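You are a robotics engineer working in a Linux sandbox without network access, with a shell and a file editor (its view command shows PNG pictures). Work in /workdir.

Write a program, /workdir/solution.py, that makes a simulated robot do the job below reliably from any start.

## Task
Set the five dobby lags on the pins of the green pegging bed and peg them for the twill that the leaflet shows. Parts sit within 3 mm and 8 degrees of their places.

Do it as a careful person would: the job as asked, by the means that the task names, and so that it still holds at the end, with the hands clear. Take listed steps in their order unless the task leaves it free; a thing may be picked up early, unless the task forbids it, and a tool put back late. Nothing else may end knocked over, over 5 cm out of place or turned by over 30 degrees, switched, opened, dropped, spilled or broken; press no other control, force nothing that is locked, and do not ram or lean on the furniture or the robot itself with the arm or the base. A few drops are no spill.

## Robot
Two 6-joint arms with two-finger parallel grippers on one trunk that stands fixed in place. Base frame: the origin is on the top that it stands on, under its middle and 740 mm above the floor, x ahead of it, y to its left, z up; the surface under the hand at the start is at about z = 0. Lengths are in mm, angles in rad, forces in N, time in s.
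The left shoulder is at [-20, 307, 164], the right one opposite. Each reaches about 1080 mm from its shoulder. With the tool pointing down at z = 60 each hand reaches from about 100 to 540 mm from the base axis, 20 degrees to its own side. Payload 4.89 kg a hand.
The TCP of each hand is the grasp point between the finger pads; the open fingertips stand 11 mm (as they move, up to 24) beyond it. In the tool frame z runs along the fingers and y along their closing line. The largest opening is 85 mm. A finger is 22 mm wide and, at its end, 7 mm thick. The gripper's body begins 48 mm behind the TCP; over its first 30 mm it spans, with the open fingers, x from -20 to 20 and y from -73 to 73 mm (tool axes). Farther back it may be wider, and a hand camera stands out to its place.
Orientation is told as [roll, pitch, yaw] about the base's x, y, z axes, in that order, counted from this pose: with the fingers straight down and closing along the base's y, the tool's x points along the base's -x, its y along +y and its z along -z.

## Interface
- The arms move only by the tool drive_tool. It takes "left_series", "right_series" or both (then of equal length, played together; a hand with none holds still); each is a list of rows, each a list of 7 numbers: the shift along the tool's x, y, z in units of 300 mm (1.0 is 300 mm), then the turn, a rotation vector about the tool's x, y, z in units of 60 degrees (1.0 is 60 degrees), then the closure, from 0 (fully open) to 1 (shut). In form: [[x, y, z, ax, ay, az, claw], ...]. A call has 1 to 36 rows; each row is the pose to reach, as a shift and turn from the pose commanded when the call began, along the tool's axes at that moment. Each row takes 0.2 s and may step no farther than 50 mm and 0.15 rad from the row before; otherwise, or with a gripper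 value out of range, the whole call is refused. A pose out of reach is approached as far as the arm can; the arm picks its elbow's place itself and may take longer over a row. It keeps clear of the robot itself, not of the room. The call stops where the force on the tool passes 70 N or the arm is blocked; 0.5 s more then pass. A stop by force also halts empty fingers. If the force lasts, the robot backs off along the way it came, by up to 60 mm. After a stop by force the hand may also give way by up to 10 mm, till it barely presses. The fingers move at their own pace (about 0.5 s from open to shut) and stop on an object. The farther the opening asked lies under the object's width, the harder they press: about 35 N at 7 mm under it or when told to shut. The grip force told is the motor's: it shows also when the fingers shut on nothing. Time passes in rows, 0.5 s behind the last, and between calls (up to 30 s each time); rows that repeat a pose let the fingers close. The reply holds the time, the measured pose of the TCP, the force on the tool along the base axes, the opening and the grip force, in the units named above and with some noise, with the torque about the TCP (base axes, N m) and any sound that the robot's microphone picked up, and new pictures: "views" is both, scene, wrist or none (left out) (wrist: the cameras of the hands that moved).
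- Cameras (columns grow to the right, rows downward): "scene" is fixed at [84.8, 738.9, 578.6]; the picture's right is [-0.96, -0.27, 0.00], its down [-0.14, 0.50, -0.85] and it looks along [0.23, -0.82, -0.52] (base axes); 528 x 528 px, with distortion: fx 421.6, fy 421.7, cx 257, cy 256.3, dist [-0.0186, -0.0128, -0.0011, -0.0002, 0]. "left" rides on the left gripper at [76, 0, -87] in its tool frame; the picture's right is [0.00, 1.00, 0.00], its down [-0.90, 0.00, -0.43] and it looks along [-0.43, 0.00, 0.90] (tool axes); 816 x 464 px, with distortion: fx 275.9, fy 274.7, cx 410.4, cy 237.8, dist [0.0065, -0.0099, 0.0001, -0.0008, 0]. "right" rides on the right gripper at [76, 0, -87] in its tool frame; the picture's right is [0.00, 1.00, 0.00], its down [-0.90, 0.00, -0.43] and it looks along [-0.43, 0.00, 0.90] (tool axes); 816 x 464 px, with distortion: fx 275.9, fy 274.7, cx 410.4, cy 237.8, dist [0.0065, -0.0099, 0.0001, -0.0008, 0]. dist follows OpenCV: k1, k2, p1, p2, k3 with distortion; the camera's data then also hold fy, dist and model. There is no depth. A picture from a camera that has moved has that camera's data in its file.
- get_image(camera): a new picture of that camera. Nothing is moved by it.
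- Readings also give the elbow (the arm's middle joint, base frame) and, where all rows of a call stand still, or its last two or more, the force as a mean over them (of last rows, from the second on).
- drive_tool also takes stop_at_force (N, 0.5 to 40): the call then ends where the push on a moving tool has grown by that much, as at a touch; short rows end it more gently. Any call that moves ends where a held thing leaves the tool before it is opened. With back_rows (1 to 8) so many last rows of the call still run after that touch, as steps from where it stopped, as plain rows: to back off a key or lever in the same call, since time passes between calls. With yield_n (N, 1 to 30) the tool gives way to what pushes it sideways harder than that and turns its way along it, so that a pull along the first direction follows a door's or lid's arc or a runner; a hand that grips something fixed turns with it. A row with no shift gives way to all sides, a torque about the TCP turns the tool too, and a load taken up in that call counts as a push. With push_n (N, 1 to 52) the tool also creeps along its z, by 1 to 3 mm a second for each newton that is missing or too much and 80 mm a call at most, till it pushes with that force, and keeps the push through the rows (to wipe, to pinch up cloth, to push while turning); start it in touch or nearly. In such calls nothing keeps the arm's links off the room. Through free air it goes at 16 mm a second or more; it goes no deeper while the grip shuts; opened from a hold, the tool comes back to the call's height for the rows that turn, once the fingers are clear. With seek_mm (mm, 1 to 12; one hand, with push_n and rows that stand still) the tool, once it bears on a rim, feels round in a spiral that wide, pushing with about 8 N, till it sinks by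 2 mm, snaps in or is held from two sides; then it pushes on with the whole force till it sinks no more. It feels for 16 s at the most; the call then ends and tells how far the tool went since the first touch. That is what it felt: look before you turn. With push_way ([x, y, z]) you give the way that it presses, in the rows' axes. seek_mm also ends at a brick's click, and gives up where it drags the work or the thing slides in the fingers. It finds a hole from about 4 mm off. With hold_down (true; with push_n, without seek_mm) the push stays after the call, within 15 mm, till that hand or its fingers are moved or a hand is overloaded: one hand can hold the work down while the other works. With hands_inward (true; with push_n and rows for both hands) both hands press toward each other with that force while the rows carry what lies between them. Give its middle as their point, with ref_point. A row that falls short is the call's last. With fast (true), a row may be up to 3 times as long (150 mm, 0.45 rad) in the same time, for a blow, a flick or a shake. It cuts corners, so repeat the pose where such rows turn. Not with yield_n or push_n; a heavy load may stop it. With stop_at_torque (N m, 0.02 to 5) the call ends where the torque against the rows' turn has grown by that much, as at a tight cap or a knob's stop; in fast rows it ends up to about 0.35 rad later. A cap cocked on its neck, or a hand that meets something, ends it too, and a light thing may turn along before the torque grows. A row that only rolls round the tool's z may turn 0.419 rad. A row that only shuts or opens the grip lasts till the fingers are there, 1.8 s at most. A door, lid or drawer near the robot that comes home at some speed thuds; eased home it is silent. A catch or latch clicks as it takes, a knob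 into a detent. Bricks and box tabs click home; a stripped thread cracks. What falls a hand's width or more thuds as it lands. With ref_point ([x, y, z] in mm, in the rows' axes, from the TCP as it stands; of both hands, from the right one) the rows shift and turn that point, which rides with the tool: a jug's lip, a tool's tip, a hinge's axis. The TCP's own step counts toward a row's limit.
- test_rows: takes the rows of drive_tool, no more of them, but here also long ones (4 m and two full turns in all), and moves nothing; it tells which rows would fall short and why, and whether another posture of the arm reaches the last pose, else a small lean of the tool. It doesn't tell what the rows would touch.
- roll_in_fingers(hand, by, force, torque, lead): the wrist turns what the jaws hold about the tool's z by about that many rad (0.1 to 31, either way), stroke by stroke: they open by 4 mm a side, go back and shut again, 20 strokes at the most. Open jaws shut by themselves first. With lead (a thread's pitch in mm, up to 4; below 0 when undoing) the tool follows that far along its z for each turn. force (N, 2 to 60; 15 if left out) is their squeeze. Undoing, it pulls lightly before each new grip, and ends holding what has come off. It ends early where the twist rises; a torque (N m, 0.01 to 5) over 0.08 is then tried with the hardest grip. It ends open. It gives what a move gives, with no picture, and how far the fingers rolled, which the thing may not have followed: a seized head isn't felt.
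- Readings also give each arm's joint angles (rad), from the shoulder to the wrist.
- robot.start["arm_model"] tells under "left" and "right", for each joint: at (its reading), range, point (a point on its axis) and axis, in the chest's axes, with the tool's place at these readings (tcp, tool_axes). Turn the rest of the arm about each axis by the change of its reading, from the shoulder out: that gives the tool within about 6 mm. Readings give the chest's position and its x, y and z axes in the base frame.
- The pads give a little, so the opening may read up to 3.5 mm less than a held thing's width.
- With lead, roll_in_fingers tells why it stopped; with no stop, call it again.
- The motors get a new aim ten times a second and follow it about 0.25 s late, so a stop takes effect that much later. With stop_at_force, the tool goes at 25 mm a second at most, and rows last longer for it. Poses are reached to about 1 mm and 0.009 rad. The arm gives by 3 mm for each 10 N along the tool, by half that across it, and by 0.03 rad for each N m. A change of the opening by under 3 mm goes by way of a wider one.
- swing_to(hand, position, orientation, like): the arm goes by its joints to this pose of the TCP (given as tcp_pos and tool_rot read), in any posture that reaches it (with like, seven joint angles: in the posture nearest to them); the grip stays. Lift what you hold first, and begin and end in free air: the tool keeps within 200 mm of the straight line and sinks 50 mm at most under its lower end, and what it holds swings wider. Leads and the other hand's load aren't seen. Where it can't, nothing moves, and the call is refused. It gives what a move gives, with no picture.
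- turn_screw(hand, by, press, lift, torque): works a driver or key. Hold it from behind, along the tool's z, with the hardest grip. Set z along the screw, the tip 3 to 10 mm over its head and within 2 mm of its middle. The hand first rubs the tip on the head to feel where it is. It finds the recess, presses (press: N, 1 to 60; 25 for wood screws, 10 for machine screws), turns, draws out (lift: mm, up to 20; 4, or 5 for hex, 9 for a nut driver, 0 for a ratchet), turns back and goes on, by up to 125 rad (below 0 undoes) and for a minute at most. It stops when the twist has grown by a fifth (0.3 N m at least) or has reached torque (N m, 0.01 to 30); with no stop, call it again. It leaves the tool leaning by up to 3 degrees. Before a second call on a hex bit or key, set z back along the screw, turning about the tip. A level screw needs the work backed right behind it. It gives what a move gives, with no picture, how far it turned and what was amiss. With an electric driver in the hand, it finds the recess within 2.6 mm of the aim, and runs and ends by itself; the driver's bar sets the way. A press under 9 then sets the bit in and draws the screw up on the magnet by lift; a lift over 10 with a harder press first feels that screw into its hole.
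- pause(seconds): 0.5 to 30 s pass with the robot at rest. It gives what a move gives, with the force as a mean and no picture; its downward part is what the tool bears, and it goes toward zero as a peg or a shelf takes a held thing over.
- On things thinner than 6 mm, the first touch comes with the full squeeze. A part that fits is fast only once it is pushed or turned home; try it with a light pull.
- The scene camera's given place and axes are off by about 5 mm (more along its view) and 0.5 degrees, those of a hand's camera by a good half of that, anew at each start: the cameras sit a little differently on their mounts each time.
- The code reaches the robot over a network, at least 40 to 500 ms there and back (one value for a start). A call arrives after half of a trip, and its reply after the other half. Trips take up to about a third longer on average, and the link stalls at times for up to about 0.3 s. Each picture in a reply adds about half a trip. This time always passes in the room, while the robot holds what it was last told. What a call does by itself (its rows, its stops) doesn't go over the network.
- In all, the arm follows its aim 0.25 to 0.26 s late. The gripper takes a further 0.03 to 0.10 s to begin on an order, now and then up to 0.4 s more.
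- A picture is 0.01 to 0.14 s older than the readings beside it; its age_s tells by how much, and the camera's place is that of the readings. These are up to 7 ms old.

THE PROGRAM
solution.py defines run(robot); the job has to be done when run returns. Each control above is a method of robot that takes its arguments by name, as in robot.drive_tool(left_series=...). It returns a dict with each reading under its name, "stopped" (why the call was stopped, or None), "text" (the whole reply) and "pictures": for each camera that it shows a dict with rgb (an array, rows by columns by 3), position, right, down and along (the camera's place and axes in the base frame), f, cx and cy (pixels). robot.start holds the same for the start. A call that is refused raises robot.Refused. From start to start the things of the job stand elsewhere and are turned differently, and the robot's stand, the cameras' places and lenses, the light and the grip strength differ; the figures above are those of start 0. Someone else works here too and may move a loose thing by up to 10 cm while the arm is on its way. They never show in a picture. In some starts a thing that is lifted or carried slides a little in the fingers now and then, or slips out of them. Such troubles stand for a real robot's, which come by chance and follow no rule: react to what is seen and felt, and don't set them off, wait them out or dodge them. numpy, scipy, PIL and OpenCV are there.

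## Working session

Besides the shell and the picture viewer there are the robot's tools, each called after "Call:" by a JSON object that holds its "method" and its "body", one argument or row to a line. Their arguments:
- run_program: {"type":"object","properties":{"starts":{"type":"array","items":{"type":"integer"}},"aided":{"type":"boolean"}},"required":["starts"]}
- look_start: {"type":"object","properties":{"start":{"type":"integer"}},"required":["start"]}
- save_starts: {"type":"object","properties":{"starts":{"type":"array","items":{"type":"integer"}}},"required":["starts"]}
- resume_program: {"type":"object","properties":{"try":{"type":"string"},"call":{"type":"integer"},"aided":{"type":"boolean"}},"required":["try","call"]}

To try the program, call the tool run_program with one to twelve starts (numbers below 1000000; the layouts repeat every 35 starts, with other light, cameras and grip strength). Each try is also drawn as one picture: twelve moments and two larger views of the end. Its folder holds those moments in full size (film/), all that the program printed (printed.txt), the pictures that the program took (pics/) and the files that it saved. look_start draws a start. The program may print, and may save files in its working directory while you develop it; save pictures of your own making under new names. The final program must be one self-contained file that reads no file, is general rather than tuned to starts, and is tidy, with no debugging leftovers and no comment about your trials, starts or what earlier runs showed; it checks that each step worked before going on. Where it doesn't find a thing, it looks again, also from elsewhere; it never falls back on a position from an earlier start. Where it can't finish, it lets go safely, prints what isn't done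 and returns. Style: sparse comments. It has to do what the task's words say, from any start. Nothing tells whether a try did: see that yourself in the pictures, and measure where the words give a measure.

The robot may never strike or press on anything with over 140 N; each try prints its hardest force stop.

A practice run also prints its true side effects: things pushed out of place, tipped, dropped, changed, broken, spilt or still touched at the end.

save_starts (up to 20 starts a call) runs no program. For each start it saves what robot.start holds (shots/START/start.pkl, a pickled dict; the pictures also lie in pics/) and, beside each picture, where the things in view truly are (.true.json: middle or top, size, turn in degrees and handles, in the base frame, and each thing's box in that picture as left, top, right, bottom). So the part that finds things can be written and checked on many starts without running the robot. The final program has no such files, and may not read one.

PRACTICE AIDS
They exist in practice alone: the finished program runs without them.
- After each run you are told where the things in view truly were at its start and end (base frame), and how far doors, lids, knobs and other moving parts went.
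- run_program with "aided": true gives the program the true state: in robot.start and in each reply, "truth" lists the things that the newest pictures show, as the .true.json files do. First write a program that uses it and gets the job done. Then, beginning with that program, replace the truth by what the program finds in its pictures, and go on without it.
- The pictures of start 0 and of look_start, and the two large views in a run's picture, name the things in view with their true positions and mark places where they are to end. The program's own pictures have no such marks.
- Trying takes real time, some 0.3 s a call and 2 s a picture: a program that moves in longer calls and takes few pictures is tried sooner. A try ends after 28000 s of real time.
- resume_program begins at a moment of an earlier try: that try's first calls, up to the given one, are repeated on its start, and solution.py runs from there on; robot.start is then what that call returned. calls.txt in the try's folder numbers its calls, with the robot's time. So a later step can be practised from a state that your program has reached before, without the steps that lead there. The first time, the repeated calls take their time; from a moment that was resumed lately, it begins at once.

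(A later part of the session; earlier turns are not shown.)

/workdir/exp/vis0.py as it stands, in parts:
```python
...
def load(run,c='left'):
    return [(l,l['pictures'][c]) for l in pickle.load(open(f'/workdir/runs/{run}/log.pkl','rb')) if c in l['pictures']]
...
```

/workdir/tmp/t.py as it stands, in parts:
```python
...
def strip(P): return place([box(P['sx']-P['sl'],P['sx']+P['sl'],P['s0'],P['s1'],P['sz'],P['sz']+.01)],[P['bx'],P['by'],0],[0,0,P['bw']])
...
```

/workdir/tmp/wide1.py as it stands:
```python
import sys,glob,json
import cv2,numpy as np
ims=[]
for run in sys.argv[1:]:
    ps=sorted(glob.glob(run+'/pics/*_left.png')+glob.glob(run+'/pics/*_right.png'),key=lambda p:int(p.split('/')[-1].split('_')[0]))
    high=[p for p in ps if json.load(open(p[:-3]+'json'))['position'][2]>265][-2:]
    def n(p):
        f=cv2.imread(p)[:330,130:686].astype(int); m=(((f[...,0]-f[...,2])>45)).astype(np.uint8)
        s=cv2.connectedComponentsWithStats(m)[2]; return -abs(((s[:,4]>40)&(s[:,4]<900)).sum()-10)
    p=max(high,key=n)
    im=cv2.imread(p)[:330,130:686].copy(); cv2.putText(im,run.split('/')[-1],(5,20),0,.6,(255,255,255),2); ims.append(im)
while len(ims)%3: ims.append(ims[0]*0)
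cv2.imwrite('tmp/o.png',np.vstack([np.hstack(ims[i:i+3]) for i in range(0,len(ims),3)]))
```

View /workdir/tmp/o.png

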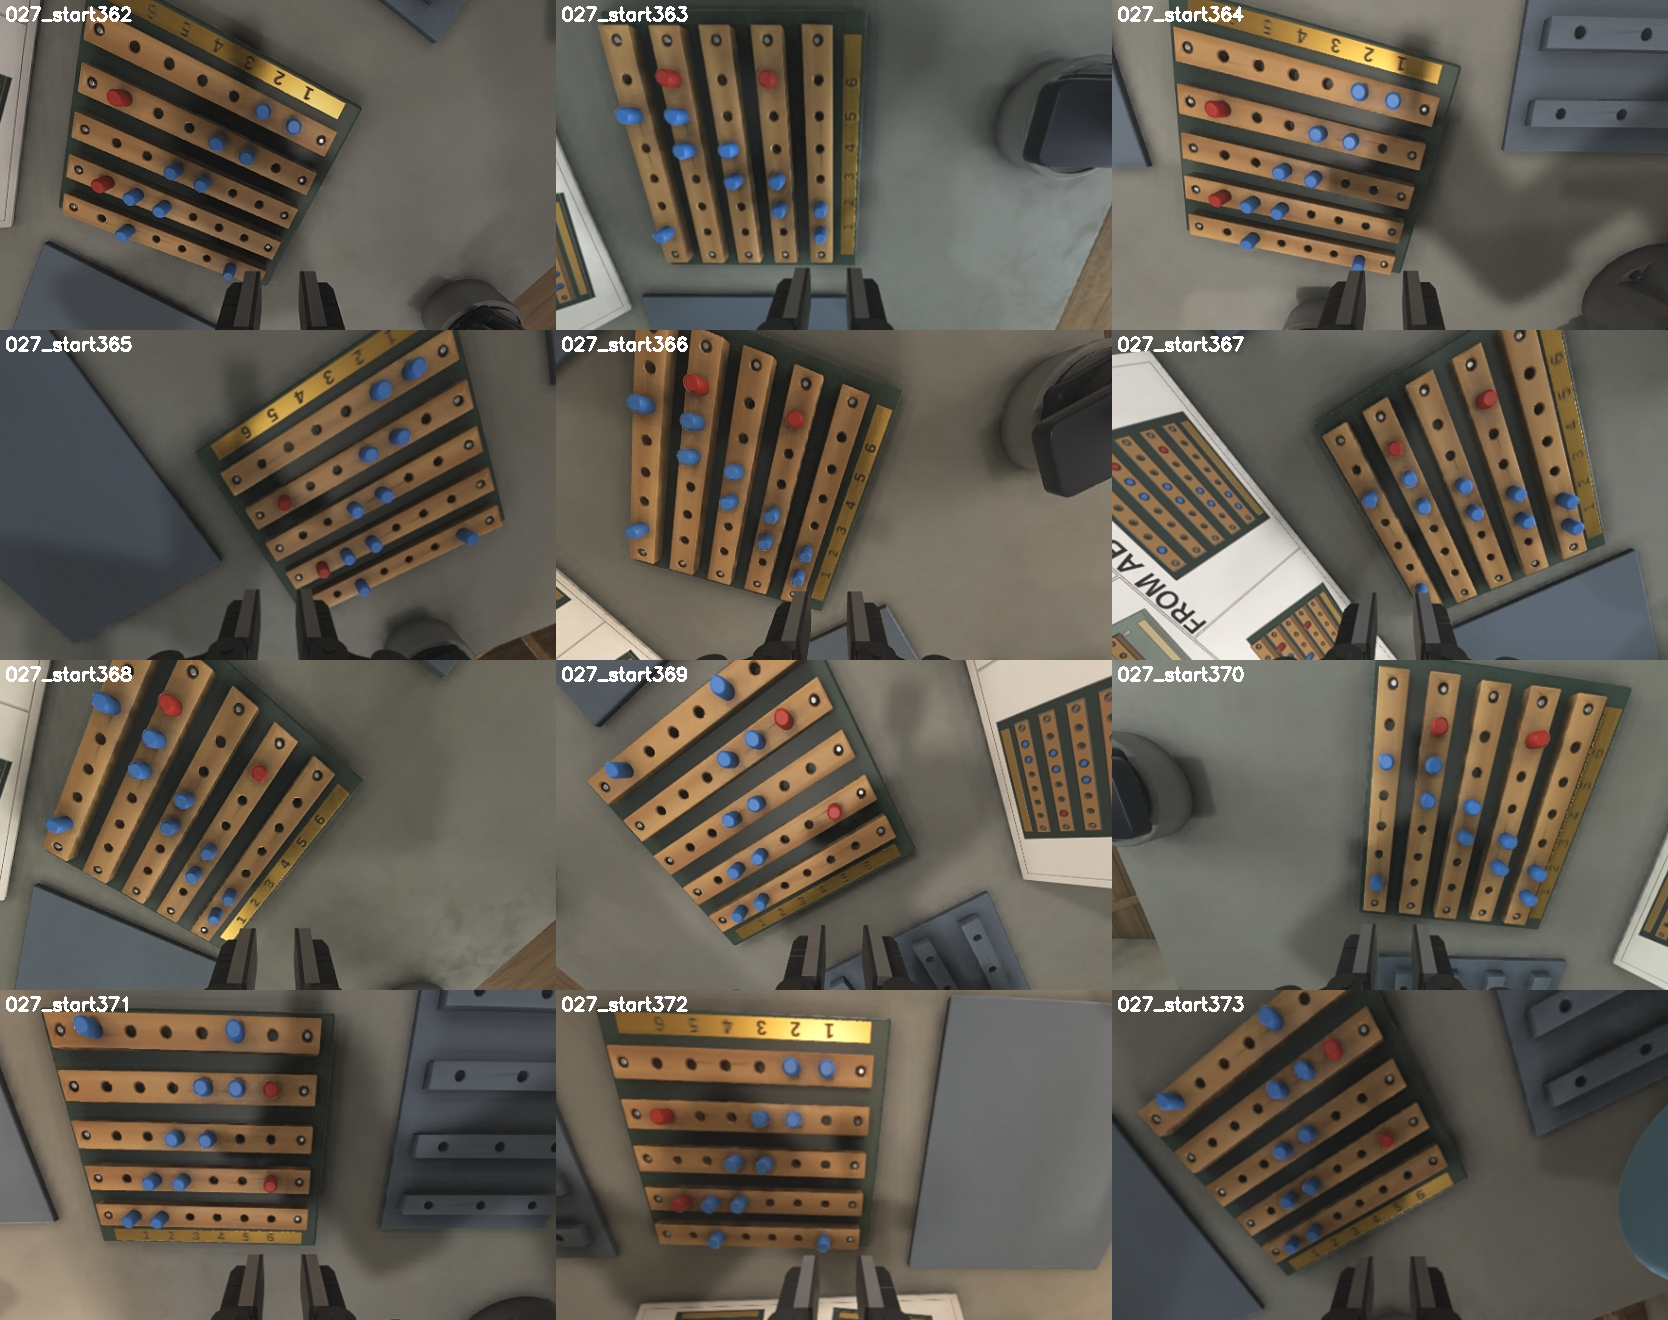

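Call:
{"method": "run_program", "body": {
  "starts": [374,375,376,377,378,379,380,381,382,383,384,385],
  "aided": false
}}

```text
start 374: the program ran to its end; ended at 618 s after 332 calls; force stops 0; side effects: none; picture: runs/028_start374/film.png
truly, at the start (base frame, mm): pegging bed middle [296.0, -2.0, 16.0], turned 160.0 degrees; wooden lag middle [185.0, 264.0, 8.0], turned 107.0 degrees; wooden lag middle [309.0, 336.0, 17.0], turned -89.0 degrees; wooden lag middle [373.0, 298.0, 17.0], turned -88.0 degrees; wooden lag middle [426.0, 300.0, 17.0], turned -88.0 degrees; wooden lag middle [602.0, 395.0, 8.0], turned 82.0 degrees; blue dobby peg middle [353.0, -196.0, 16.0], turned 77.0 degrees; blue dobby peg middle [508.0, -201.0, 16.0], turned 175.0 degrees; blue dobby peg middle [256.0, -216.0, 25.0], turned -145.0 degrees; blue dobby peg middle [513.0, -232.0, 16.0], turned 168.0 degrees; red dobby peg middle [234.0, -428.0, 16.0], turned 173.0 degrees; blue dobby peg middle [516.0, -308.0, 16.0], turned -163.0 degrees; blue dobby peg middle [359.0, -378.0, 25.0], turned 83.0 degrees; blue dobby peg middle [471.0, -177.0, 16.0], turned -97.0 degrees; red dobby peg middle [219.0, -392.0, 16.0], turned -91.0 degrees; blue dobby peg middle [525.0, -399.0, 16.0], turned -82.0 degrees
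truly, at the end (base frame, mm): pegging bed middle [296.0, -2.0, 16.0], turned 160.0 degrees; wooden lag middle [278.0, -49.0, 24.0], turned 160.0 degrees; wooden lag middle [265.0, -87.0, 24.0], turned 160.0 degrees; wooden lag middle [321.0, 63.0, 24.0], turned 160.0 degrees; wooden lag middle [293.0, -13.0, 24.0], turned 160.0 degrees; wooden lag middle [306.0, 26.0, 24.0], turned -20.0 degrees; blue dobby peg middle [265.0, -44.0, 35.0], turned 101.0 degrees; blue dobby peg middle [280.0, -8.0, 35.0], turned -145.0 degrees; blue dobby peg middle [331.0, -111.0, 35.0], turned -135.0 degrees; blue dobby peg middle [346.0, 11.0, 35.0], turned -155.0 degrees; red dobby peg middle [212.0, -25.0, 35.0], turned 140.0 degrees; blue dobby peg middle [239.0, -35.0, 35.0], turned -124.0 degrees; blue dobby peg middle [225.0, -73.0, 35.0], turned 151.0 degrees; blue dobby peg middle [306.0, -18.0, 35.0], turned -73.0 degrees; blue dobby peg middle [386.0, 39.0, 35.0], turned -73.0 degrees; red dobby peg middle [240.0, 50.0, 35.0], turned -66.0 degrees
The lags are set and pegged.

start 375: the program ran to its end; ended at 847 s after 393 calls; force stops 0; side effects: none; picture: runs/028_start375/film.png
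truly, at the start (base frame, mm): pegging bed middle [245.0, 90.0, 16.0], turned -90.0 degrees; wooden lag middle [162.0, 397.0, 17.0], turned -90.0 degrees; wooden lag middle [31.0, 210.0, 8.0], turned -79.0 degrees; wooden lag middle [401.0, 445.0, 17.0], turned 89.0 degrees; wooden lag middle [303.0, 395.0, 17.0], turned -99.0 degrees; wooden lag middle [209.0, 375.0, 17.0], turned -88.0 degrees; blue dobby peg middle [73.0, -191.0, 16.0], turned 21.0 degrees; blue dobby peg middle [153.0, -304.0, 25.0], turned -31.0 degrees; blue dobby peg middle [83.0, 25.0, 16.0], turned 132.0 degrees; blue dobby peg middle [96.0, -38.0, 16.0], turned 177.0 degrees; red dobby peg middle [343.0, -56.0, 16.0], turned -28.0 degrees; blue dobby peg middle [131.0, -136.0, 25.0], turned -87.0 degrees; blue dobby peg middle [171.0, -117.0, 16.0], turned -18.0 degrees; blue dobby peg middle [75.0, -216.0, 16.0], turned 80.0 degrees; blue dobby peg middle [250.0, -138.0, 25.0], turned 60.0 degrees; red dobby peg middle [422.0, -238.0, 16.0], turned -72.0 degrees
truly, at the end (base frame, mm): pegging bed middle [245.0, 90.0, 16.0], turned -90.0 degrees; wooden lag middle [336.0, 91.0, 24.0], turned -90.0 degrees; wooden lag middle [215.0, 89.0, 24.0], turned -90.0 degrees; wooden lag middle [256.0, 90.0, 24.0], turned 90.0 degrees; wooden lag middle [175.0, 90.0, 24.0], turned -90.0 degrees; wooden lag middle [295.0, 90.0, 24.0], turned -90.0 degrees; blue dobby peg middle [255.0, 104.0, 35.0], turned 66.0 degrees; blue dobby peg middle [256.0, 76.0, 35.0], turned -2.0 degrees; blue dobby peg middle [215.0, 103.0, 35.0], turned 115.0 degrees; blue dobby peg middle [176.0, 160.0, 35.0], turned 162.0 degrees; red dobby peg middle [295.0, 20.0, 35.0], turned -12.0 degrees; blue dobby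 peg middle [335.0, 49.0, 35.0], turned -58.0 degrees; blue dobby peg middle [295.0, 75.0, 35.0], turned -18.0 degrees; blue dobby peg middle [215.0, 132.0, 35.0], turned 119.0 degrees; blue dobby peg middle [296.0, 48.0, 35.0], turned 75.0 degrees; red dobby peg middle [216.0, 20.0, 35.0], turned -27.0 degrees
The lags are set and pegged.

start 376: the program ran to its end; ended at 802 s after 364 calls; force stops 0; side effects: none; picture: runs/028_start376/film.png
truly, at the start (base frame, mm): pegging bed middle [367.0, 89.0, 16.0], turned -86.0 degrees; wooden lag middle [273.0, 377.0, 17.0], turned -93.0 degrees; wooden lag middle [327.0, 374.0, 17.0], turned -93.0 degrees; wooden lag middle [381.0, 371.0, 17.0], turned -93.0 degrees; wooden lag middle [198.0, 374.0, 8.0], turned -91.0 degrees; wooden lag middle [547.0, 409.0, 15.0], turned -173.0 degrees; blue dobby peg middle [177.0, -95.0, 16.0], turned -122.0 degrees; blue dobby peg middle [237.0, -338.0, 16.0], turned 129.0 degrees; blue dobby peg middle [368.0, -337.0, 16.0], turned 79.0 degrees; blue dobby peg middle [298.0, -251.0, 25.0], turned -86.0 degrees; red dobby peg middle [235.0, -177.0, 7.0], turned -63.0 degrees; blue dobby peg middle [251.0, -261.0, 16.0], turned 178.0 degrees; blue dobby peg middle [454.0, -128.0, 25.0], turned 170.0 degrees; blue dobby peg middle [438.0, -241.0, 16.0], turned -102.0 degrees; blue dobby peg middle [338.0, -109.0, 25.0], turned -61.0 degrees; red dobby peg middle [505.0, -295.0, 16.0], turned 51.0 degrees
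truly, at the end (base frame, mm): pegging bed middle [367.0, 89.0, 16.0], turned -86.0 degrees; wooden lag middle [457.0, 97.0, 24.0], turned -86.0 degrees; wooden lag middle [298.0, 83.0, 24.0], turned -86.0 degrees; wooden lag middle [379.0, 90.0, 24.0], turned -86.0 degrees; wooden lag middle [337.0, 88.0, 24.0], turned -86.0 degrees; wooden lag middle [417.0, 93.0, 24.0], turned 94.0 degrees; blue dobby peg middle [336.0, 101.0, 35.0], turned -117.0 degrees; blue dobby peg middle [451.0, 167.0, 35.0], turned 179.0 degrees; blue dobby peg middle [377.0, 104.0, 35.0], turned 128.0 degrees; blue dobby peg middle [380.0, 76.0, 35.0], turned -52.0 degrees; red dobby peg middle [423.0, 23.0, 35.0], turned 168.0 degrees; blue dobby peg middle [418.0, 79.0, 35.0], turned -149.0 degrees; blue dobby peg middle [460.0, 55.0, 35.0], turned -171.0 degrees; blue dobby peg middle [335.0, 130.0, 35.0], turned 169.0 degrees; blue dobby peg middle [421.0, 51.0, 35.0], turned -81.0 degrees; red dobby peg middle [343.0, 18.0, 35.0], turned 99.0 degrees
The lags are set and pegged.

start 377: the program ran to its end; ended at 751 s after 334 calls; force stops 0; side effects: none; picture: runs/028_start377/film.png
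truly, at the start (base frame, mm): pegging bed middle [318.0, 49.0, 16.0], turned 0.0 degrees; wooden lag middle [261.0, 330.0, 17.0], turned -90.0 degrees; wooden lag middle [315.0, 330.0, 17.0], turned -90.0 degrees; wooden lag middle [365.0, 364.0, 17.0], turned 95.0 degrees; wooden lag middle [585.0, 374.0, 8.0], turned 76.0 degrees; blue dobby peg middle [223.0, -366.0, 16.0], turned -179.0 degrees; blue dobby peg middle [456.0, -266.0, 16.0], turned -152.0 degrees; blue dobby peg middle [335.0, -139.0, 25.0], turned 60.0 degrees; blue dobby peg middle [410.0, -274.0, 25.0], turned 99.0 degrees; red dobby peg middle [503.0, -275.0, 16.0], turned -57.0 degrees; blue dobby peg middle [149.0, -322.0, 16.0], turned 28.0 degrees; blue dobby peg middle [415.0, -406.0, 6.0], turned 157.0 degrees; blue dobby peg middle [389.0, -105.0, 16.0], turned 145.0 degrees; blue dobby peg middle [365.0, -320.0, 25.0], turned 42.0 degrees; red dobby peg middle [240.0, -164.0, 25.0], turned 85.0 degrees; blue dobby peg middle [170.0, -290.0, 16.0], turned -165.0 degrees
truly, at the end (base frame, mm): pegging bed middle [318.0, 49.0, 16.0], turned 0.0 degrees; wooden lag middle [318.0, 20.0, 24.0], turned 180.0 degrees; wooden lag middle [318.0, -21.0, 24.0], turned 180.0 degrees; wooden lag middle [318.0, 139.0, 24.0], turned 180.0 degrees; wooden lag middle [318.0, 59.0, 24.0], turned 0.0 degrees; wooden lag middle [318.0, 99.0, 24.0], turned 0.0 degrees; blue dobby peg middle [332.0, 59.0, 35.0], turned -150.0 degrees; blue dobby peg middle [304.0, 59.0, 35.0], turned -136.0 degrees; blue dobby peg middle [276.0, -20.0, 35.0], turned 76.0 degrees; blue dobby peg middle [248.0, -21.0, 35.0], turned 99.0 degrees; red dobby peg middle [388.0, 99.0, 35.0], turned -57.0 degrees; blue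 dobby peg middle [333.0, 99.0, 35.0], turned -18.0 degrees; blue dobby peg middle [360.0, 139.0, 35.0], turned -90.0 degrees; blue dobby peg middle [304.0, 20.0, 35.0], turned 130.0 degrees; blue dobby peg middle [276.0, 20.0, 35.0], turned 102.0 degrees; red dobby peg middle [388.0, 20.0, 35.0], turned 100.0 degrees
The lags are set and pegged.

start 378: the program ran to its end; ended at 682 s after 305 calls; force stops 0; side effects: none; picture: runs/028_start378/film.png
truly, at the start (base frame, mm): pegging bed middle [345.0, -98.0, 16.0], turned -90.0 degrees; wooden lag middle [150.0, 210.0, 13.0], turned 42.0 degrees; wooden lag middle [289.0, 230.0, 17.0], turned -97.0 degrees; wooden lag middle [197.0, 70.0, 17.0], turned 5.0 degrees; wooden lag middle [366.0, 215.0, 17.0], turned -88.0 degrees; wooden lag middle [598.0, 264.0, 8.0], turned 74.0 degrees; blue dobby peg middle [371.0, -508.0, 16.0], turned 147.0 degrees; blue dobby peg middle [212.0, -247.0, 16.0], turned 54.0 degrees; blue dobby peg middle [489.0, -100.0, 16.0], turned 135.0 degrees; blue dobby peg middle [193.0, -193.0, 16.0], turned -4.0 degrees; red dobby peg middle [312.0, -408.0, 25.0], turned 147.0 degrees; blue dobby peg middle [232.0, -471.0, 16.0], turned -176.0 degrees; blue dobby peg middle [515.0, -328.0, 16.0], turned 109.0 degrees; blue dobby peg middle [213.0, -293.0, 16.0], turned 129.0 degrees; blue dobby peg middle [198.0, -463.0, 16.0], turned -34.0 degrees; red dobby peg middle [466.0, -516.0, 16.0], turned 96.0 degrees
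truly, at the end (base frame, mm): pegging bed middle [345.0, -98.0, 16.0], turned -90.0 degrees; wooden lag middle [355.0, -99.0, 24.0], turned 90.0 degrees; wooden lag middle [435.0, -99.0, 24.0], turned -90.0 degrees; wooden lag middle [275.0, -98.0, 24.0], turned -90.0 degrees; wooden lag middle [396.0, -98.0, 24.0], turned -90.0 degrees; wooden lag middle [315.0, -98.0, 24.0], turned 90.0 degrees; blue dobby peg middle [355.0, -85.0, 35.0], turned 167.0 degrees; blue dobby peg middle [276.0, -29.0, 35.0], turned 70.0 degrees; blue dobby peg middle [436.0, -29.0, 35.0], turned 149.0 degrees; blue dobby peg middle [355.0, -113.0, 35.0], turned -4.0 degrees; red dobby peg middle [315.0, -168.0, 35.0], turned 164.0 degrees; blue dobby peg middle [396.0, -112.0, 35.0], turned -100.0 degrees; blue dobby peg middle [435.0, -142.0, 35.0], turned 138.0 degrees; blue dobby peg middle [316.0, -56.0, 35.0], turned 134.0 degrees; blue dobby peg middle [315.0, -84.0, 35.0], turned 55.0 degrees; red dobby peg middle [396.0, -168.0, 35.0], turned 156.0 degrees
The lags are set and pegged.

start 379: the program ran to its end; ended at 694 s after 338 calls; force stops 0; side effects: none; picture: runs/028_start379/film.png
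truly, at the start (base frame, mm): pegging bed middle [396.0, -110.0, 16.0], turned 179.0 degrees; wooden lag middle [122.0, 157.0, 8.0], turned -92.0 degrees; wooden lag middle [288.0, 234.0, 17.0], turned -92.0 degrees; wooden lag middle [361.0, 130.0, 17.0], turned 90.0 degrees; wooden lag middle [401.0, 179.0, 17.0], turned -87.0 degrees; wooden lag middle [531.0, 228.0, 14.0], turned -164.0 degrees; blue dobby peg middle [178.0, -212.0, 16.0], turned -7.0 degrees; blue dobby peg middle [229.0, -293.0, 16.0], turned 118.0 degrees; blue dobby peg middle [211.0, -120.0, 16.0], turned -58.0 degrees; blue dobby peg middle [162.0, -391.0, 16.0], turned -169.0 degrees; red dobby peg middle [543.0, -401.0, 16.0], turned 116.0 degrees; blue dobby peg middle [367.0, -429.0, 25.0], turned 43.0 degrees; blue dobby peg middle [437.0, -339.0, 25.0], turned 38.0 degrees; blue dobby peg middle [320.0, -531.0, 16.0], turned 164.0 degrees; blue dobby peg middle [530.0, -460.0, 16.0], turned -14.0 degrees; red dobby peg middle [493.0, -531.0, 16.0], turned 66.0 degrees
truly, at the end (base frame, mm): pegging bed middle [396.0, -110.0, 16.0], turned 179.0 degrees; wooden lag middle [396.0, -161.0, 24.0], turned 180.0 degrees; wooden lag middle [395.0, -201.0, 24.0], turned 179.0 degrees; wooden lag middle [397.0, -41.0, 24.0], turned -1.0 degrees; wooden lag middle [397.0, -121.0, 24.0], turned 179.0 degrees; wooden lag middle [397.0, -82.0, 24.0], turned 179.0 degrees; blue dobby peg middle [467.0, -41.0, 35.0], turned 21.0 degrees; blue dobby peg middle [439.0, -41.0, 35.0], turned 117.0 degrees; blue dobby peg middle [383.0, -120.0, 35.0], turned -74.0 degrees; blue dobby peg middle [411.0, -82.0, 35.0], turned -61.0 degrees; red dobby peg middle [327.0, -81.0, 35.0], turned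 160.0 degrees; blue dobby peg middle [354.0, -160.0, 35.0], turned 88.0 degrees; blue dobby peg middle [352.0, -200.0, 35.0], turned 66.0 degrees; blue dobby peg middle [383.0, -161.0, 35.0], turned 178.0 degrees; blue dobby peg middle [411.0, -121.0, 35.0], turned 30.0 degrees; red dobby peg middle [326.0, -160.0, 35.0], turned 94.0 degrees
The lags are set and pegged.

start 380: the program ran to its end; ended at 643 s after 341 calls; force stops 0; side effects: none; picture: runs/028_start380/film.png
truly, at the start (base frame, mm): pegging bed middle [245.0, -10.0, 16.0], turned -90.0 degrees; wooden lag middle [160.0, 287.0, 17.0], turned -87.0 degrees; wooden lag middle [214.0, 290.0, 17.0], turned -87.0 degrees; wooden lag middle [267.0, 293.0, 17.0], turned -87.0 degrees; wooden lag middle [342.0, 261.0, 17.0], turned 108.0 degrees; wooden lag middle [47.0, 232.0, 8.0], turned -91.0 degrees; blue dobby peg middle [118.0, -248.0, 16.0], turned 125.0 degrees; blue dobby peg middle [292.0, -185.0, 16.0], turned -49.0 degrees; red dobby peg middle [251.0, -175.0, 16.0], turned -153.0 degrees; blue dobby peg middle [411.0, -389.0, 16.0], turned -26.0 degrees; blue dobby peg middle [384.0, -112.0, 16.0], turned 129.0 degrees; blue dobby peg middle [403.0, -163.0, 16.0], turned 104.0 degrees; blue dobby peg middle [95.0, -83.0, 16.0], turned -71.0 degrees; red dobby peg middle [175.0, -161.0, 16.0], turned -152.0 degrees; blue dobby peg middle [345.0, -451.0, 16.0], turned -94.0 degrees; blue dobby peg middle [472.0, -245.0, 16.0], turned -91.0 degrees
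truly, at the end (base frame, mm): pegging bed middle [245.0, -10.0, 16.0], turned -90.0 degrees; wooden lag middle [216.0, -10.0, 24.0], turned -90.0 degrees; wooden lag middle [175.0, -10.0, 24.0], turned -90.0 degrees; wooden lag middle [256.0, -10.0, 24.0], turned 90.0 degrees; wooden lag middle [336.0, -9.0, 24.0], turned 90.0 degrees; wooden lag middle [295.0, -10.0, 24.0], turned -90.0 degrees; blue dobby peg middle [256.0, 4.0, 35.0], turned 139.0 degrees; blue dobby peg middle [256.0, -24.0, 35.0], turned -17.0 degrees; blue dobby peg middle [175.0, 32.0, 35.0], turned -149.0 degrees; blue dobby peg middle [217.0, 32.0, 35.0], turned 44.0 degrees; red dobby peg middle [217.0, -80.0, 35.0], turned -138.0 degrees; blue dobby peg middle [296.0, -52.0, 35.0], turned 34.0 degrees; blue dobby peg middle [337.0, -51.0, 35.0], turned 146.0 degrees; blue dobby peg middle [296.0, -24.0, 35.0], turned 133.0 degrees; blue dobby peg middle [217.0, 4.0, 35.0], turned -85.0 degrees; red dobby peg middle [295.0, -80.0, 35.0], turned -151.0 degrees
The lags are set and pegged.

start 381: the program ran to its end; ended at 785 s after 350 calls; force stops 0; side effects: none; picture: runs/028_start381/film.png
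truly, at the start (base frame, mm): pegging bed middle [379.0, 3.0, 16.0], turned -103.0 degrees; wooden lag middle [151.0, 279.0, 13.0], turned -144.0 degrees; wooden lag middle [301.0, 303.0, 17.0], turned -90.0 degrees; wooden lag middle [355.0, 304.0, 17.0], turned -90.0 degrees; wooden lag middle [409.0, 304.0, 17.0], turned -90.0 degrees; wooden lag middle [463.0, 305.0, 17.0], turned -90.0 degrees; blue dobby peg middle [368.0, -370.0, 25.0], turned 28.0 degrees; blue dobby peg middle [566.0, -307.0, 16.0], turned -48.0 degrees; blue dobby peg middle [170.0, -82.0, 16.0], turned -81.0 degrees; blue dobby peg middle [174.0, -204.0, 16.0], turned 6.0 degrees; red dobby peg middle [186.0, -325.0, 16.0], turned -123.0 degrees; blue dobby peg middle [490.0, -174.0, 16.0], turned -157.0 degrees; blue dobby peg middle [324.0, -435.0, 16.0], turned 110.0 degrees; blue dobby peg middle [529.0, -320.0, 16.0], turned -141.0 degrees; blue dobby peg middle [398.0, -182.0, 16.0], turned -89.0 degrees; red dobby peg middle [565.0, -261.0, 16.0], turned -173.0 degrees
truly, at the end (base frame, mm): pegging bed middle [379.0, 3.0, 16.0], turned -103.0 degrees; wooden lag middle [311.0, 19.0, 24.0], turned -103.0 degrees; wooden lag middle [390.0, 1.0, 24.0], turned -103.0 degrees; wooden lag middle [429.0, -9.0, 24.0], turned -103.0 degrees; wooden lag middle [468.0, -18.0, 24.0], turned -103.0 degrees; wooden lag middle [351.0, 10.0, 24.0], turned -103.0 degrees; blue dobby peg middle [419.0, -49.0, 35.0], turned 76.0 degrees; blue dobby peg middle [359.0, 51.0, 35.0], turned 0.0 degrees; blue dobby peg middle [353.0, 24.0, 35.0], turned -88.0 degrees; blue dobby peg middle [483.0, 50.0, 35.0], turned 54.0 degrees; red dobby peg middle [335.0, -58.0, 35.0], turned -91.0 degrees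; blue dobby peg middle [425.0, -22.0, 35.0], turned -141.0 degrees; blue dobby peg middle [327.0, 88.0, 35.0], turned -175.0 degrees; blue dobby peg middle [393.0, 14.0, 35.0], turned -92.0 degrees; blue dobby peg middle [458.0, -58.0, 35.0], turned -72.0 degrees; red dobby peg middle [414.0, -77.0, 35.0], turned -155.0 degrees
The lags are set and pegged.

start 382: the program ran to its end; ended at 634 s after 307 calls; force stops 0; side effects: none; picture: runs/028_start382/film.png
truly, at the start (base frame, mm): pegging bed middle [295.0, 40.0, 16.0], turned -90.0 degrees; wooden lag middle [230.0, 342.0, 17.0], turned -87.0 degrees; wooden lag middle [19.0, 189.0, 8.0], turned 125.0 degrees; wooden lag middle [329.0, 343.0, 17.0], turned -88.0 degrees; wooden lag middle [383.0, 345.0, 17.0], turned -88.0 degrees; wooden lag middle [491.0, 402.0, 14.0], turned 64.0 degrees; blue dobby peg middle [511.0, -234.0, 16.0], turned -2.0 degrees; blue dobby peg middle [438.0, -140.0, 16.0], turned 23.0 degrees; blue dobby peg middle [198.0, -316.0, 25.0], turned 36.0 degrees; red dobby peg middle [507.0, -293.0, 16.0], turned -165.0 degrees; blue dobby peg middle [162.0, -38.0, 16.0], turned -23.0 degrees; blue dobby peg middle [137.0, -221.0, 16.0], turned -79.0 degrees; blue dobby peg middle [456.0, -173.0, 16.0], turned -68.0 degrees; blue dobby peg middle [311.0, -297.0, 25.0], turned -177.0 degrees; red dobby peg middle [473.0, -335.0, 16.0], turned -159.0 degrees; blue dobby peg middle [196.0, -196.0, 25.0], turned -64.0 degrees
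truly, at the end (base frame, mm): pegging bed middle [295.0, 40.0, 16.0], turned -90.0 degrees; wooden lag middle [226.0, 40.0, 24.0], turned -90.0 degrees; wooden lag middle [306.0, 40.0, 24.0], turned 90.0 degrees; wooden lag middle [346.0, 41.0, 24.0], turned -90.0 degrees; wooden lag middle [266.0, 40.0, 24.0], turned -90.0 degrees; wooden lag middle [387.0, 40.0, 24.0], turned 90.0 degrees; blue dobby peg middle [226.0, 110.0, 35.0], turned 28.0 degrees; blue dobby peg middle [387.0, 109.0, 35.0], turned -47.0 degrees; blue dobby peg middle [306.0, 54.0, 35.0], turned 53.0 degrees; blue dobby peg middle [347.0, 27.0, 35.0], turned 64.0 degrees; red dobby peg middle [346.0, -29.0, 35.0], turned -120.0 degrees; blue dobby peg middle [266.0, 54.0, 35.0], turned -8.0 degrees; blue dobby peg middle [226.0, 81.0, 35.0], turned -49.0 degrees; blue dobby peg middle [266.0, 82.0, 35.0], turned -24.0 degrees; blue dobby peg middle [387.0, -3.0, 35.0], turned -131.0 degrees; red dobby peg middle [266.0, -30.0, 35.0], turned -115.0 degrees
The lags are set and pegged.

start 383: the program ran to its end; ended at 646 s after 333 calls; force stops 0; side effects: none; picture: runs/028_start383/film.png
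truly, at the start (base frame, mm): pegging bed middle [359.0, -94.0, 16.0], turned -91.0 degrees; wooden lag middle [181.0, 220.0, 14.0], turned 139.0 degrees; wooden lag middle [142.0, -68.0, 8.0], turned -89.0 degrees; wooden lag middle [358.0, 184.0, 17.0], turned -89.0 degrees; wooden lag middle [615.0, 274.0, 8.0], turned 96.0 degrees; wooden lag middle [466.0, 185.0, 17.0], turned -89.0 degrees; blue dobby peg middle [506.0, -230.0, 16.0], turned -152.0 degrees; blue dobby peg middle [182.0, -200.0, 16.0], turned -171.0 degrees; blue dobby peg middle [545.0, -404.0, 16.0], turned -165.0 degrees; blue dobby peg middle [402.0, -290.0, 16.0], turned -60.0 degrees; red dobby peg middle [370.0, -276.0, 16.0], turned -163.0 degrees; blue dobby peg middle [499.0, -402.0, 16.0], turned 57.0 degrees; blue dobby peg middle [213.0, -124.0, 16.0], turned -95.0 degrees; blue dobby peg middle [498.0, -334.0, 16.0], turned -98.0 degrees; blue dobby peg middle [337.0, -307.0, 25.0], turned -116.0 degrees; red dobby peg middle [202.0, -310.0, 16.0], turned -169.0 degrees
truly, at the end (base frame, mm): pegging bed middle [359.0, -94.0, 16.0], turned -91.0 degrees; wooden lag middle [450.0, -96.0, 24.0], turned 89.0 degrees; wooden lag middle [331.0, -94.0, 24.0], turned -91.0 degrees; wooden lag middle [370.0, -95.0, 24.0], turned -91.0 degrees; wooden lag middle [411.0, -95.0, 24.0], turned 89.0 degrees; wooden lag middle [291.0, -93.0, 24.0], turned -91.0 degrees; blue dobby peg middle [450.0, -138.0, 35.0], turned -138.0 degrees; blue dobby peg middle [451.0, -26.0, 35.0], turned -119.0 degrees; blue dobby peg middle [331.0, -80.0, 35.0], turned -122.0 degrees; blue dobby peg middle [370.0, -109.0, 35.0], turned -31.0 degrees; red dobby peg middle [330.0, -164.0, 35.0], turned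 -150.0 degrees; blue dobby peg middle [371.0, -81.0, 35.0], turned 100.0 degrees; blue dobby peg middle [291.0, -51.0, 35.0], turned -98.0 degrees; blue dobby peg middle [411.0, -108.0, 35.0], turned -51.0 degrees; blue dobby peg middle [410.0, -137.0, 35.0], turned -87.0 degrees; red dobby peg middle [410.0, -165.0, 35.0], turned -154.0 degrees
The lags are set and pegged.

start 384: the program ran to its end; ended at 606 s after 300 calls; force stops 0; side effects: none; picture: runs/028_start384/film.png
truly, at the start (base frame, mm): pegging bed middle [298.0, 170.0, 16.0], turned -1.0 degrees; wooden lag middle [215.0, 478.0, 15.0], turned 99.0 degrees; wooden lag middle [306.0, 443.0, 17.0], turned -93.0 degrees; wooden lag middle [360.0, 439.0, 17.0], turned -93.0 degrees; wooden lag middle [413.0, 436.0, 17.0], turned -93.0 degrees; wooden lag middle [461.0, 483.0, 17.0], turned -94.0 degrees; blue dobby peg middle [497.0, 179.0, 16.0], turned 61.0 degrees; blue dobby peg middle [365.0, -44.0, 25.0], turned -101.0 degrees; blue dobby peg middle [200.0, 30.0, 16.0], turned -134.0 degrees; blue dobby peg middle [483.0, -4.0, 16.0], turned -77.0 degrees; red dobby peg middle [490.0, -260.0, 16.0], turned -145.0 degrees; blue dobby peg middle [333.0, 35.0, 16.0], turned -62.0 degrees; blue dobby peg middle [212.0, -197.0, 16.0], turned 61.0 degrees; blue dobby peg middle [480.0, -190.0, 16.0], turned -158.0 degrees; blue dobby peg middle [492.0, -44.0, 16.0], turned 178.0 degrees; red dobby peg middle [251.0, -234.0, 25.0], turned -40.0 degrees
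truly, at the end (base frame, mm): pegging bed middle [298.0, 170.0, 16.0], turned -1.0 degrees; wooden lag middle [300.0, 221.0, 24.0], turned -1.0 degrees; wooden lag middle [299.0, 181.0, 24.0], turned 179.0 degrees; wooden lag middle [300.0, 261.0, 24.0], turned 179.0 degrees; wooden lag middle [296.0, 100.0, 24.0], turned 179.0 degrees; wooden lag middle [298.0, 141.0, 24.0], turned 179.0 degrees; blue dobby peg middle [341.0, 219.0, 35.0], turned 60.0 degrees; blue dobby peg middle [226.0, 102.0, 35.0], turned -103.0 degrees; blue dobby peg middle [256.0, 141.0, 35.0], turned -105.0 degrees; blue dobby peg middle [312.0, 180.0, 35.0], turned -48.0 degrees; red dobby peg middle [369.0, 219.0, 35.0], turned -132.0 degrees; blue dobby peg middle [283.0, 141.0, 35.0], turned -49.0 degrees; blue dobby peg middle [314.0, 220.0, 35.0], turned 104.0 degrees; blue dobby peg middle [342.0, 260.0, 35.0], turned -113.0 degrees; blue dobby peg middle [284.0, 181.0, 35.0], turned -168.0 degrees; red dobby peg middle [368.0, 139.0, 35.0], turned -12.0 degrees
The lags are set and pegged.

start 385: the program ran to its end; ended at 587 s after 282 calls; force stops 0; side effects: none; picture: runs/028_start385/film.png
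truly, at the start (base frame, mm): pegging bed middle [340.0, -125.0, 16.0], turned -90.0 degrees; wooden lag middle [156.0, -38.0, 8.0], turned 88.0 degrees; wooden lag middle [313.0, 194.0, 17.0], turned -86.0 degrees; wooden lag middle [390.0, 177.0, 17.0], turned 88.0 degrees; wooden lag middle [185.0, 188.0, 14.0], turned 154.0 degrees; wooden lag middle [548.0, 273.0, 14.0], turned -169.0 degrees; blue dobby peg middle [436.0, -523.0, 6.0], turned -179.0 degrees; blue dobby peg middle [208.0, -437.0, 16.0], turned 78.0 degrees; blue dobby peg middle [506.0, -351.0, 16.0], turned -53.0 degrees; red dobby peg middle [212.0, -370.0, 16.0], turned -112.0 degrees; blue dobby peg middle [385.0, -307.0, 25.0], turned 82.0 degrees; blue dobby peg middle [462.0, -547.0, 16.0], turned 16.0 degrees; blue dobby peg middle [398.0, -512.0, 16.0], turned -32.0 degrees; red dobby peg middle [503.0, -458.0, 16.0], turned 157.0 degrees; blue dobby peg middle [412.0, -269.0, 6.0], turned 176.0 degrees; blue dobby peg middle [477.0, -160.0, 16.0], turned 95.0 degrees
truly, at the end (base frame, mm): pegging bed middle [340.0, -125.0, 16.0], turned -90.0 degrees; wooden lag middle [351.0, -126.0, 24.0], turned 90.0 degrees; wooden lag middle [311.0, -126.0, 24.0], turned -90.0 degrees; wooden lag middle [391.0, -126.0, 24.0], turned 89.0 degrees; wooden lag middle [431.0, -126.0, 24.0], turned -90.0 degrees; wooden lag middle [271.0, -125.0, 24.0], turned 90.0 degrees; blue dobby peg middle [431.0, -55.0, 35.0], turned 28.0 degrees; blue dobby peg middle [350.0, -140.0, 35.0], turned 139.0 degrees; blue dobby peg middle [391.0, -140.0, 35.0], turned -22.0 degrees; red dobby peg middle [311.0, -196.0, 35.0], turned -98.0 degrees; blue dobby peg middle [272.0, -83.0, 35.0], turned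 -78.0 degrees; blue dobby peg middle [391.0, -168.0, 35.0], turned 111.0 degrees; blue dobby peg middle [272.0, -55.0, 35.0], turned 24.0 degrees; blue dobby peg middle [430.0, -168.0, 35.0], turned 96.0 degrees; peg rack middle [365.0, -400.0, 12.0], turned -90.0 degrees
The lags are set and pegged.
```

```bash
cd /workdir && python3 tmp/wide1.py runs/028* && cat > tmp/mid.py <<'E'
import sys,glob,json
for run in sys.argv[1:]:
    ps=sorted(glob.glob(run+'/pics/*_left.png')+glob.glob(run+'/pics/*_right.png'),key=lambda p:int(p.split('/')[-1].split('_')[0]))
    z=[json.load(open(p[:-3]+'json'))['position'][2] for p in ps]
    n=[int(p.split('/')[-1].split('_')[0]) for p in ps]
    starts=[n[k] for k in range(1,len(ps)) if z[k]>280 and z[k-1]<=280 and n[k]>45]
    tr=[l[:60].strip() for l in open(run+'/printed.txt') if 'TROUBLE' in l or 'SEARCH' in l]
    print(run,starts,n[-1],tr)
E
python3 tmp/mid.py runs/025* runs/026* runs/027* runs/028*
```

```text
runs/025_start232 [395] 396 []
runs/025_start234 [66, 99, 111, 171, 325, 418] 419 ['42 TROUBLE the left hand did not get to its goal stopped in', '132 TROUBLE the left hand did not get to its goal stopped in', '273 TROUBLE it slipped from the fingers None']
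runs/025_start235 [385, 404] 405 ['336 SEARCH']
runs/025_start236 [86, 101, 414] 419 ['60 TROUBLE it slipped from the fingers stopped in row 7 (lef']
runs/025_start237 [127, 147, 360, 369, 389] 390 ['93 TROUBLE the fingers did not shut on it None']
runs/025_start238 [80, 377] 378 ['54 TROUBLE it slipped from the fingers None']
runs/025_start239 [355] 356 []
runs/025_start240 [353, 386] 391 ['305 SEARCH']
runs/025_start241 [116, 380] 381 ['86 TROUBLE the fingers did not shut on it None']
runs/025_start242 [112, 376] 377 ['77 TROUBLE it slipped from the fingers stopped in row 7 (rig']
runs/025_start243 [366, 377] 380 []
runs/025_start244 [347] 348 []
runs/026_start350 [142, 376] 381 []
runs/026_start351 [145, 390] 391 []
runs/026_start352 [363] 364 []
runs/026_start353 [135, 365] 366 []
runs/026_start354 [341] 346 []
runs/026_start355 [380] 384 []
runs/026_start356 [50, 349, 384] 385 []
runs/026_start357 [279, 412] 413 []
runs/026_start358 [57, 368] 369 []
runs/026_start359 [64, 160, 392, 404, 427] 428 []
runs/026_start360 [49, 105, 154, 167, 206, 438] 439 []
runs/026_start361 [339] 341 []
runs/027_start362 [366] 367 []
runs/027_start363 [344] 348 []
runs/027_start364 [348] 349 []
runs/027_start365 [383] 386 []
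runs/027_start366 [50, 330, 438] 439 []
runs/027_start367 [67, 386, 397, 418] 419 []
runs/027_start368 [345] 346 []
runs/027_start369 [100, 316, 326, 412] 416 []
runs/027_start370 [106, 404, 416] 420 []
runs/027_start371 [356] 359 []
runs/027_start372 [359] 360 []
runs/027_start373 [369, 377] 383 []
runs/028_start374 [375] 376 []
runs/028_start375 [217, 361, 383, 417, 436] 442 []
runs/028_start376 [406] 410 []
runs/028_start377 [132, 350, 358, 380] 381 []
runs/028_start378 [349] 350 []
runs/028_start379 [384] 385 []
runs/028_start380 [143, 349, 376] 381 []
runs/028_start381 [59, 391] 394 []
runs/028_start382 [350] 351 []
runs/028_start383 [362, 372] 376 []
runs/028_start384 [174, 341] 342 []
runs/028_start385 [322] 323 []
```

View /workdir/tmp/o.png

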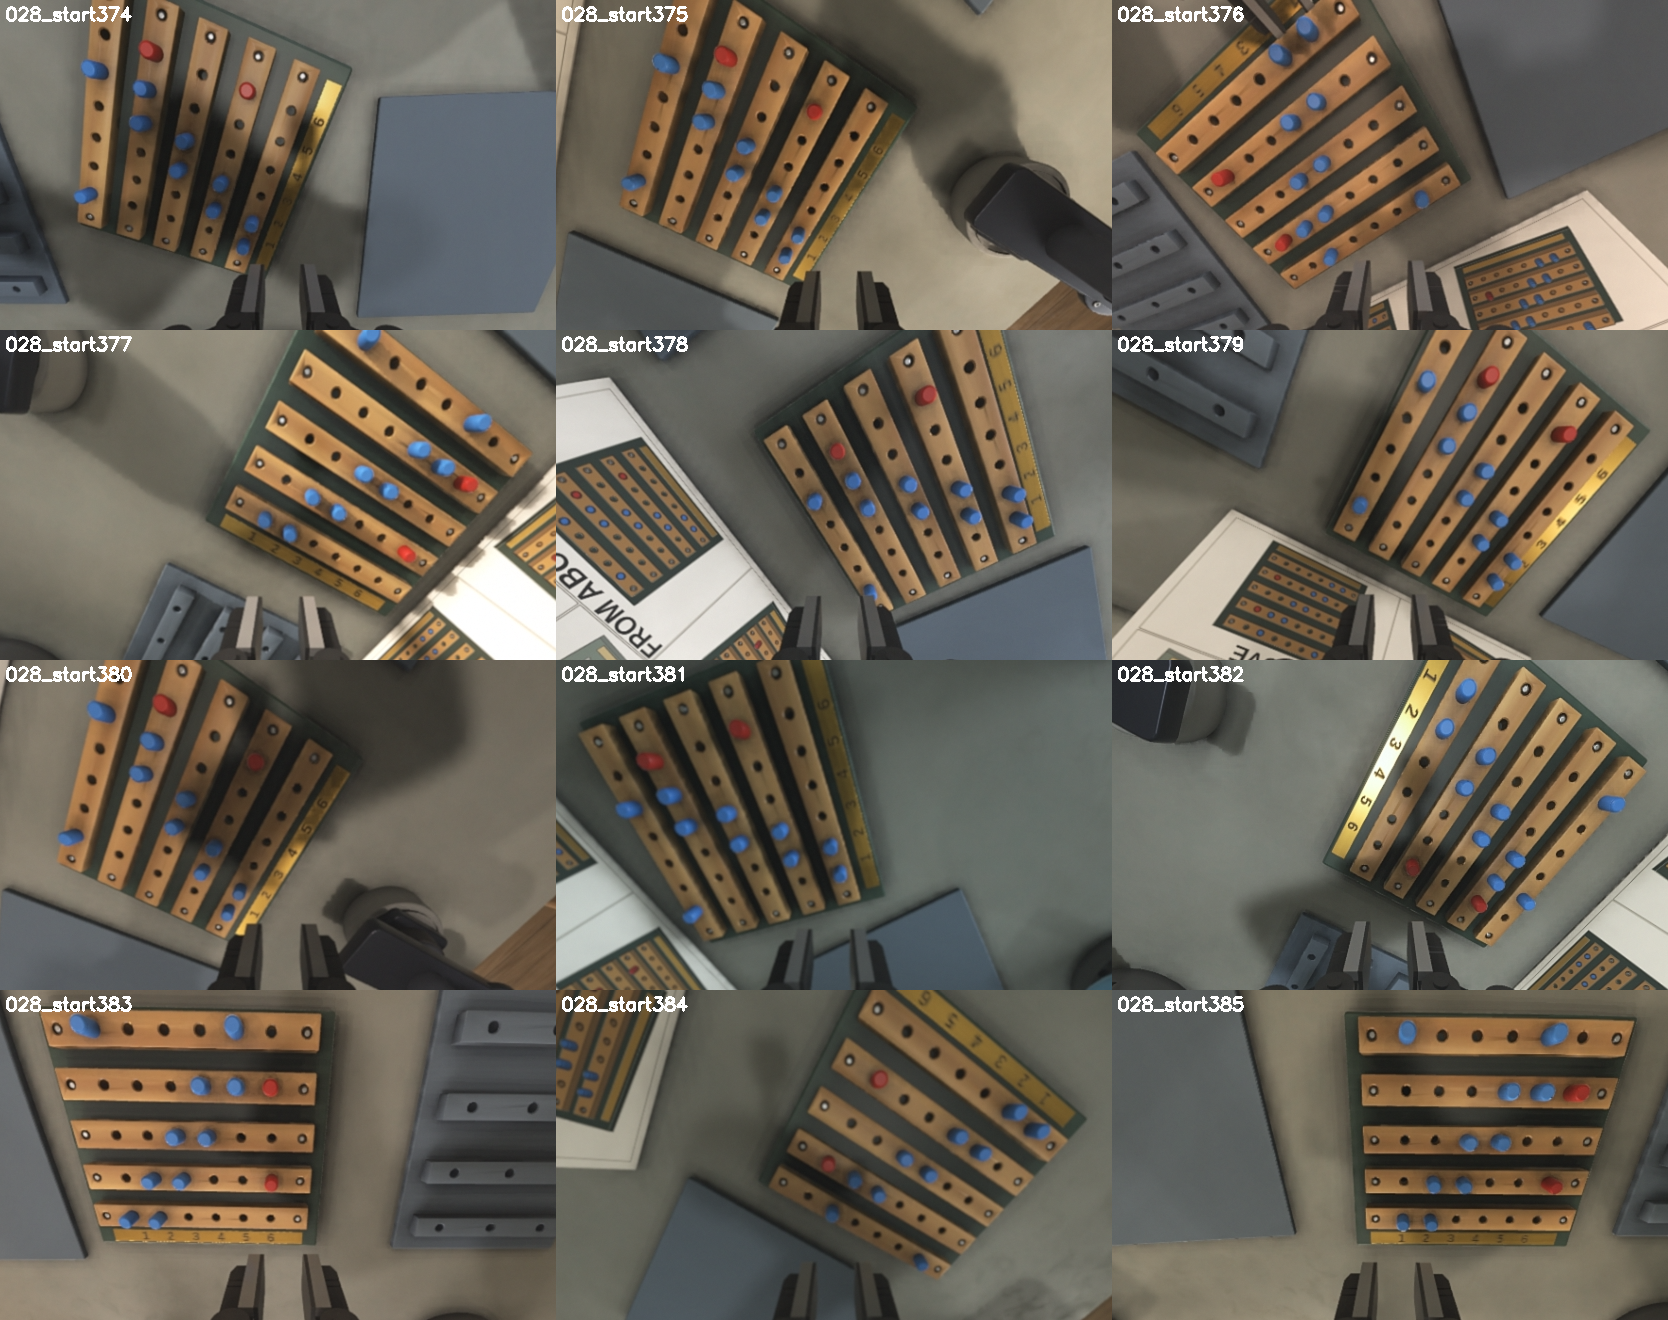

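```bash
cd /workdir && cat > tmp/mid2.py <<'E'
import sys,glob,json
import cv2,numpy as np
ev=[]
for run in sorted(glob.glob('runs/02[678]*')):
    ps=sorted(glob.glob(run+'/pics/*_left.png')+glob.glob(run+'/pics/*_right.png'),key=lambda p:int(p.split('/')[-1].split('_')[0]))
    z=[json.load(open(p[:-3]+'json'))['position'][2] for p in ps]
    n=[int(p.split('/')[-1].split('_')[0]) for p in ps]
    ks=[k for k in range(1,len(ps)) if z[k]>280 and z[k-1]<=280 and n[k]>45][:-1]
    for k in ks:
        row=[]
        for j in range(k-3,k+1):
            im=cv2.resize(cv2.imread(ps[j])[20:400,160:660],(400,304),interpolation=cv2.INTER_AREA)
            cv2.putText(im,run[-3:]+' '+ps[j].split('/')[-1][:-4],(5,20),0,.6,(255,255,255),2); row.append(im)
        ev.append(np.hstack(row))
print(len(ev))
for i in range(0,len(ev),6):
    cv2.imwrite(f'tmp/ev{i//6}.png',np.vstack(ev[i:i+6]))
E
python3 tmp/mid2.py; ls tmp/ev*.png
```

```text
39
tmp/ev0.png
tmp/ev1.png
tmp/ev2.png
tmp/ev3.png
tmp/ev4.png
tmp/ev5.png
tmp/ev6.png
```

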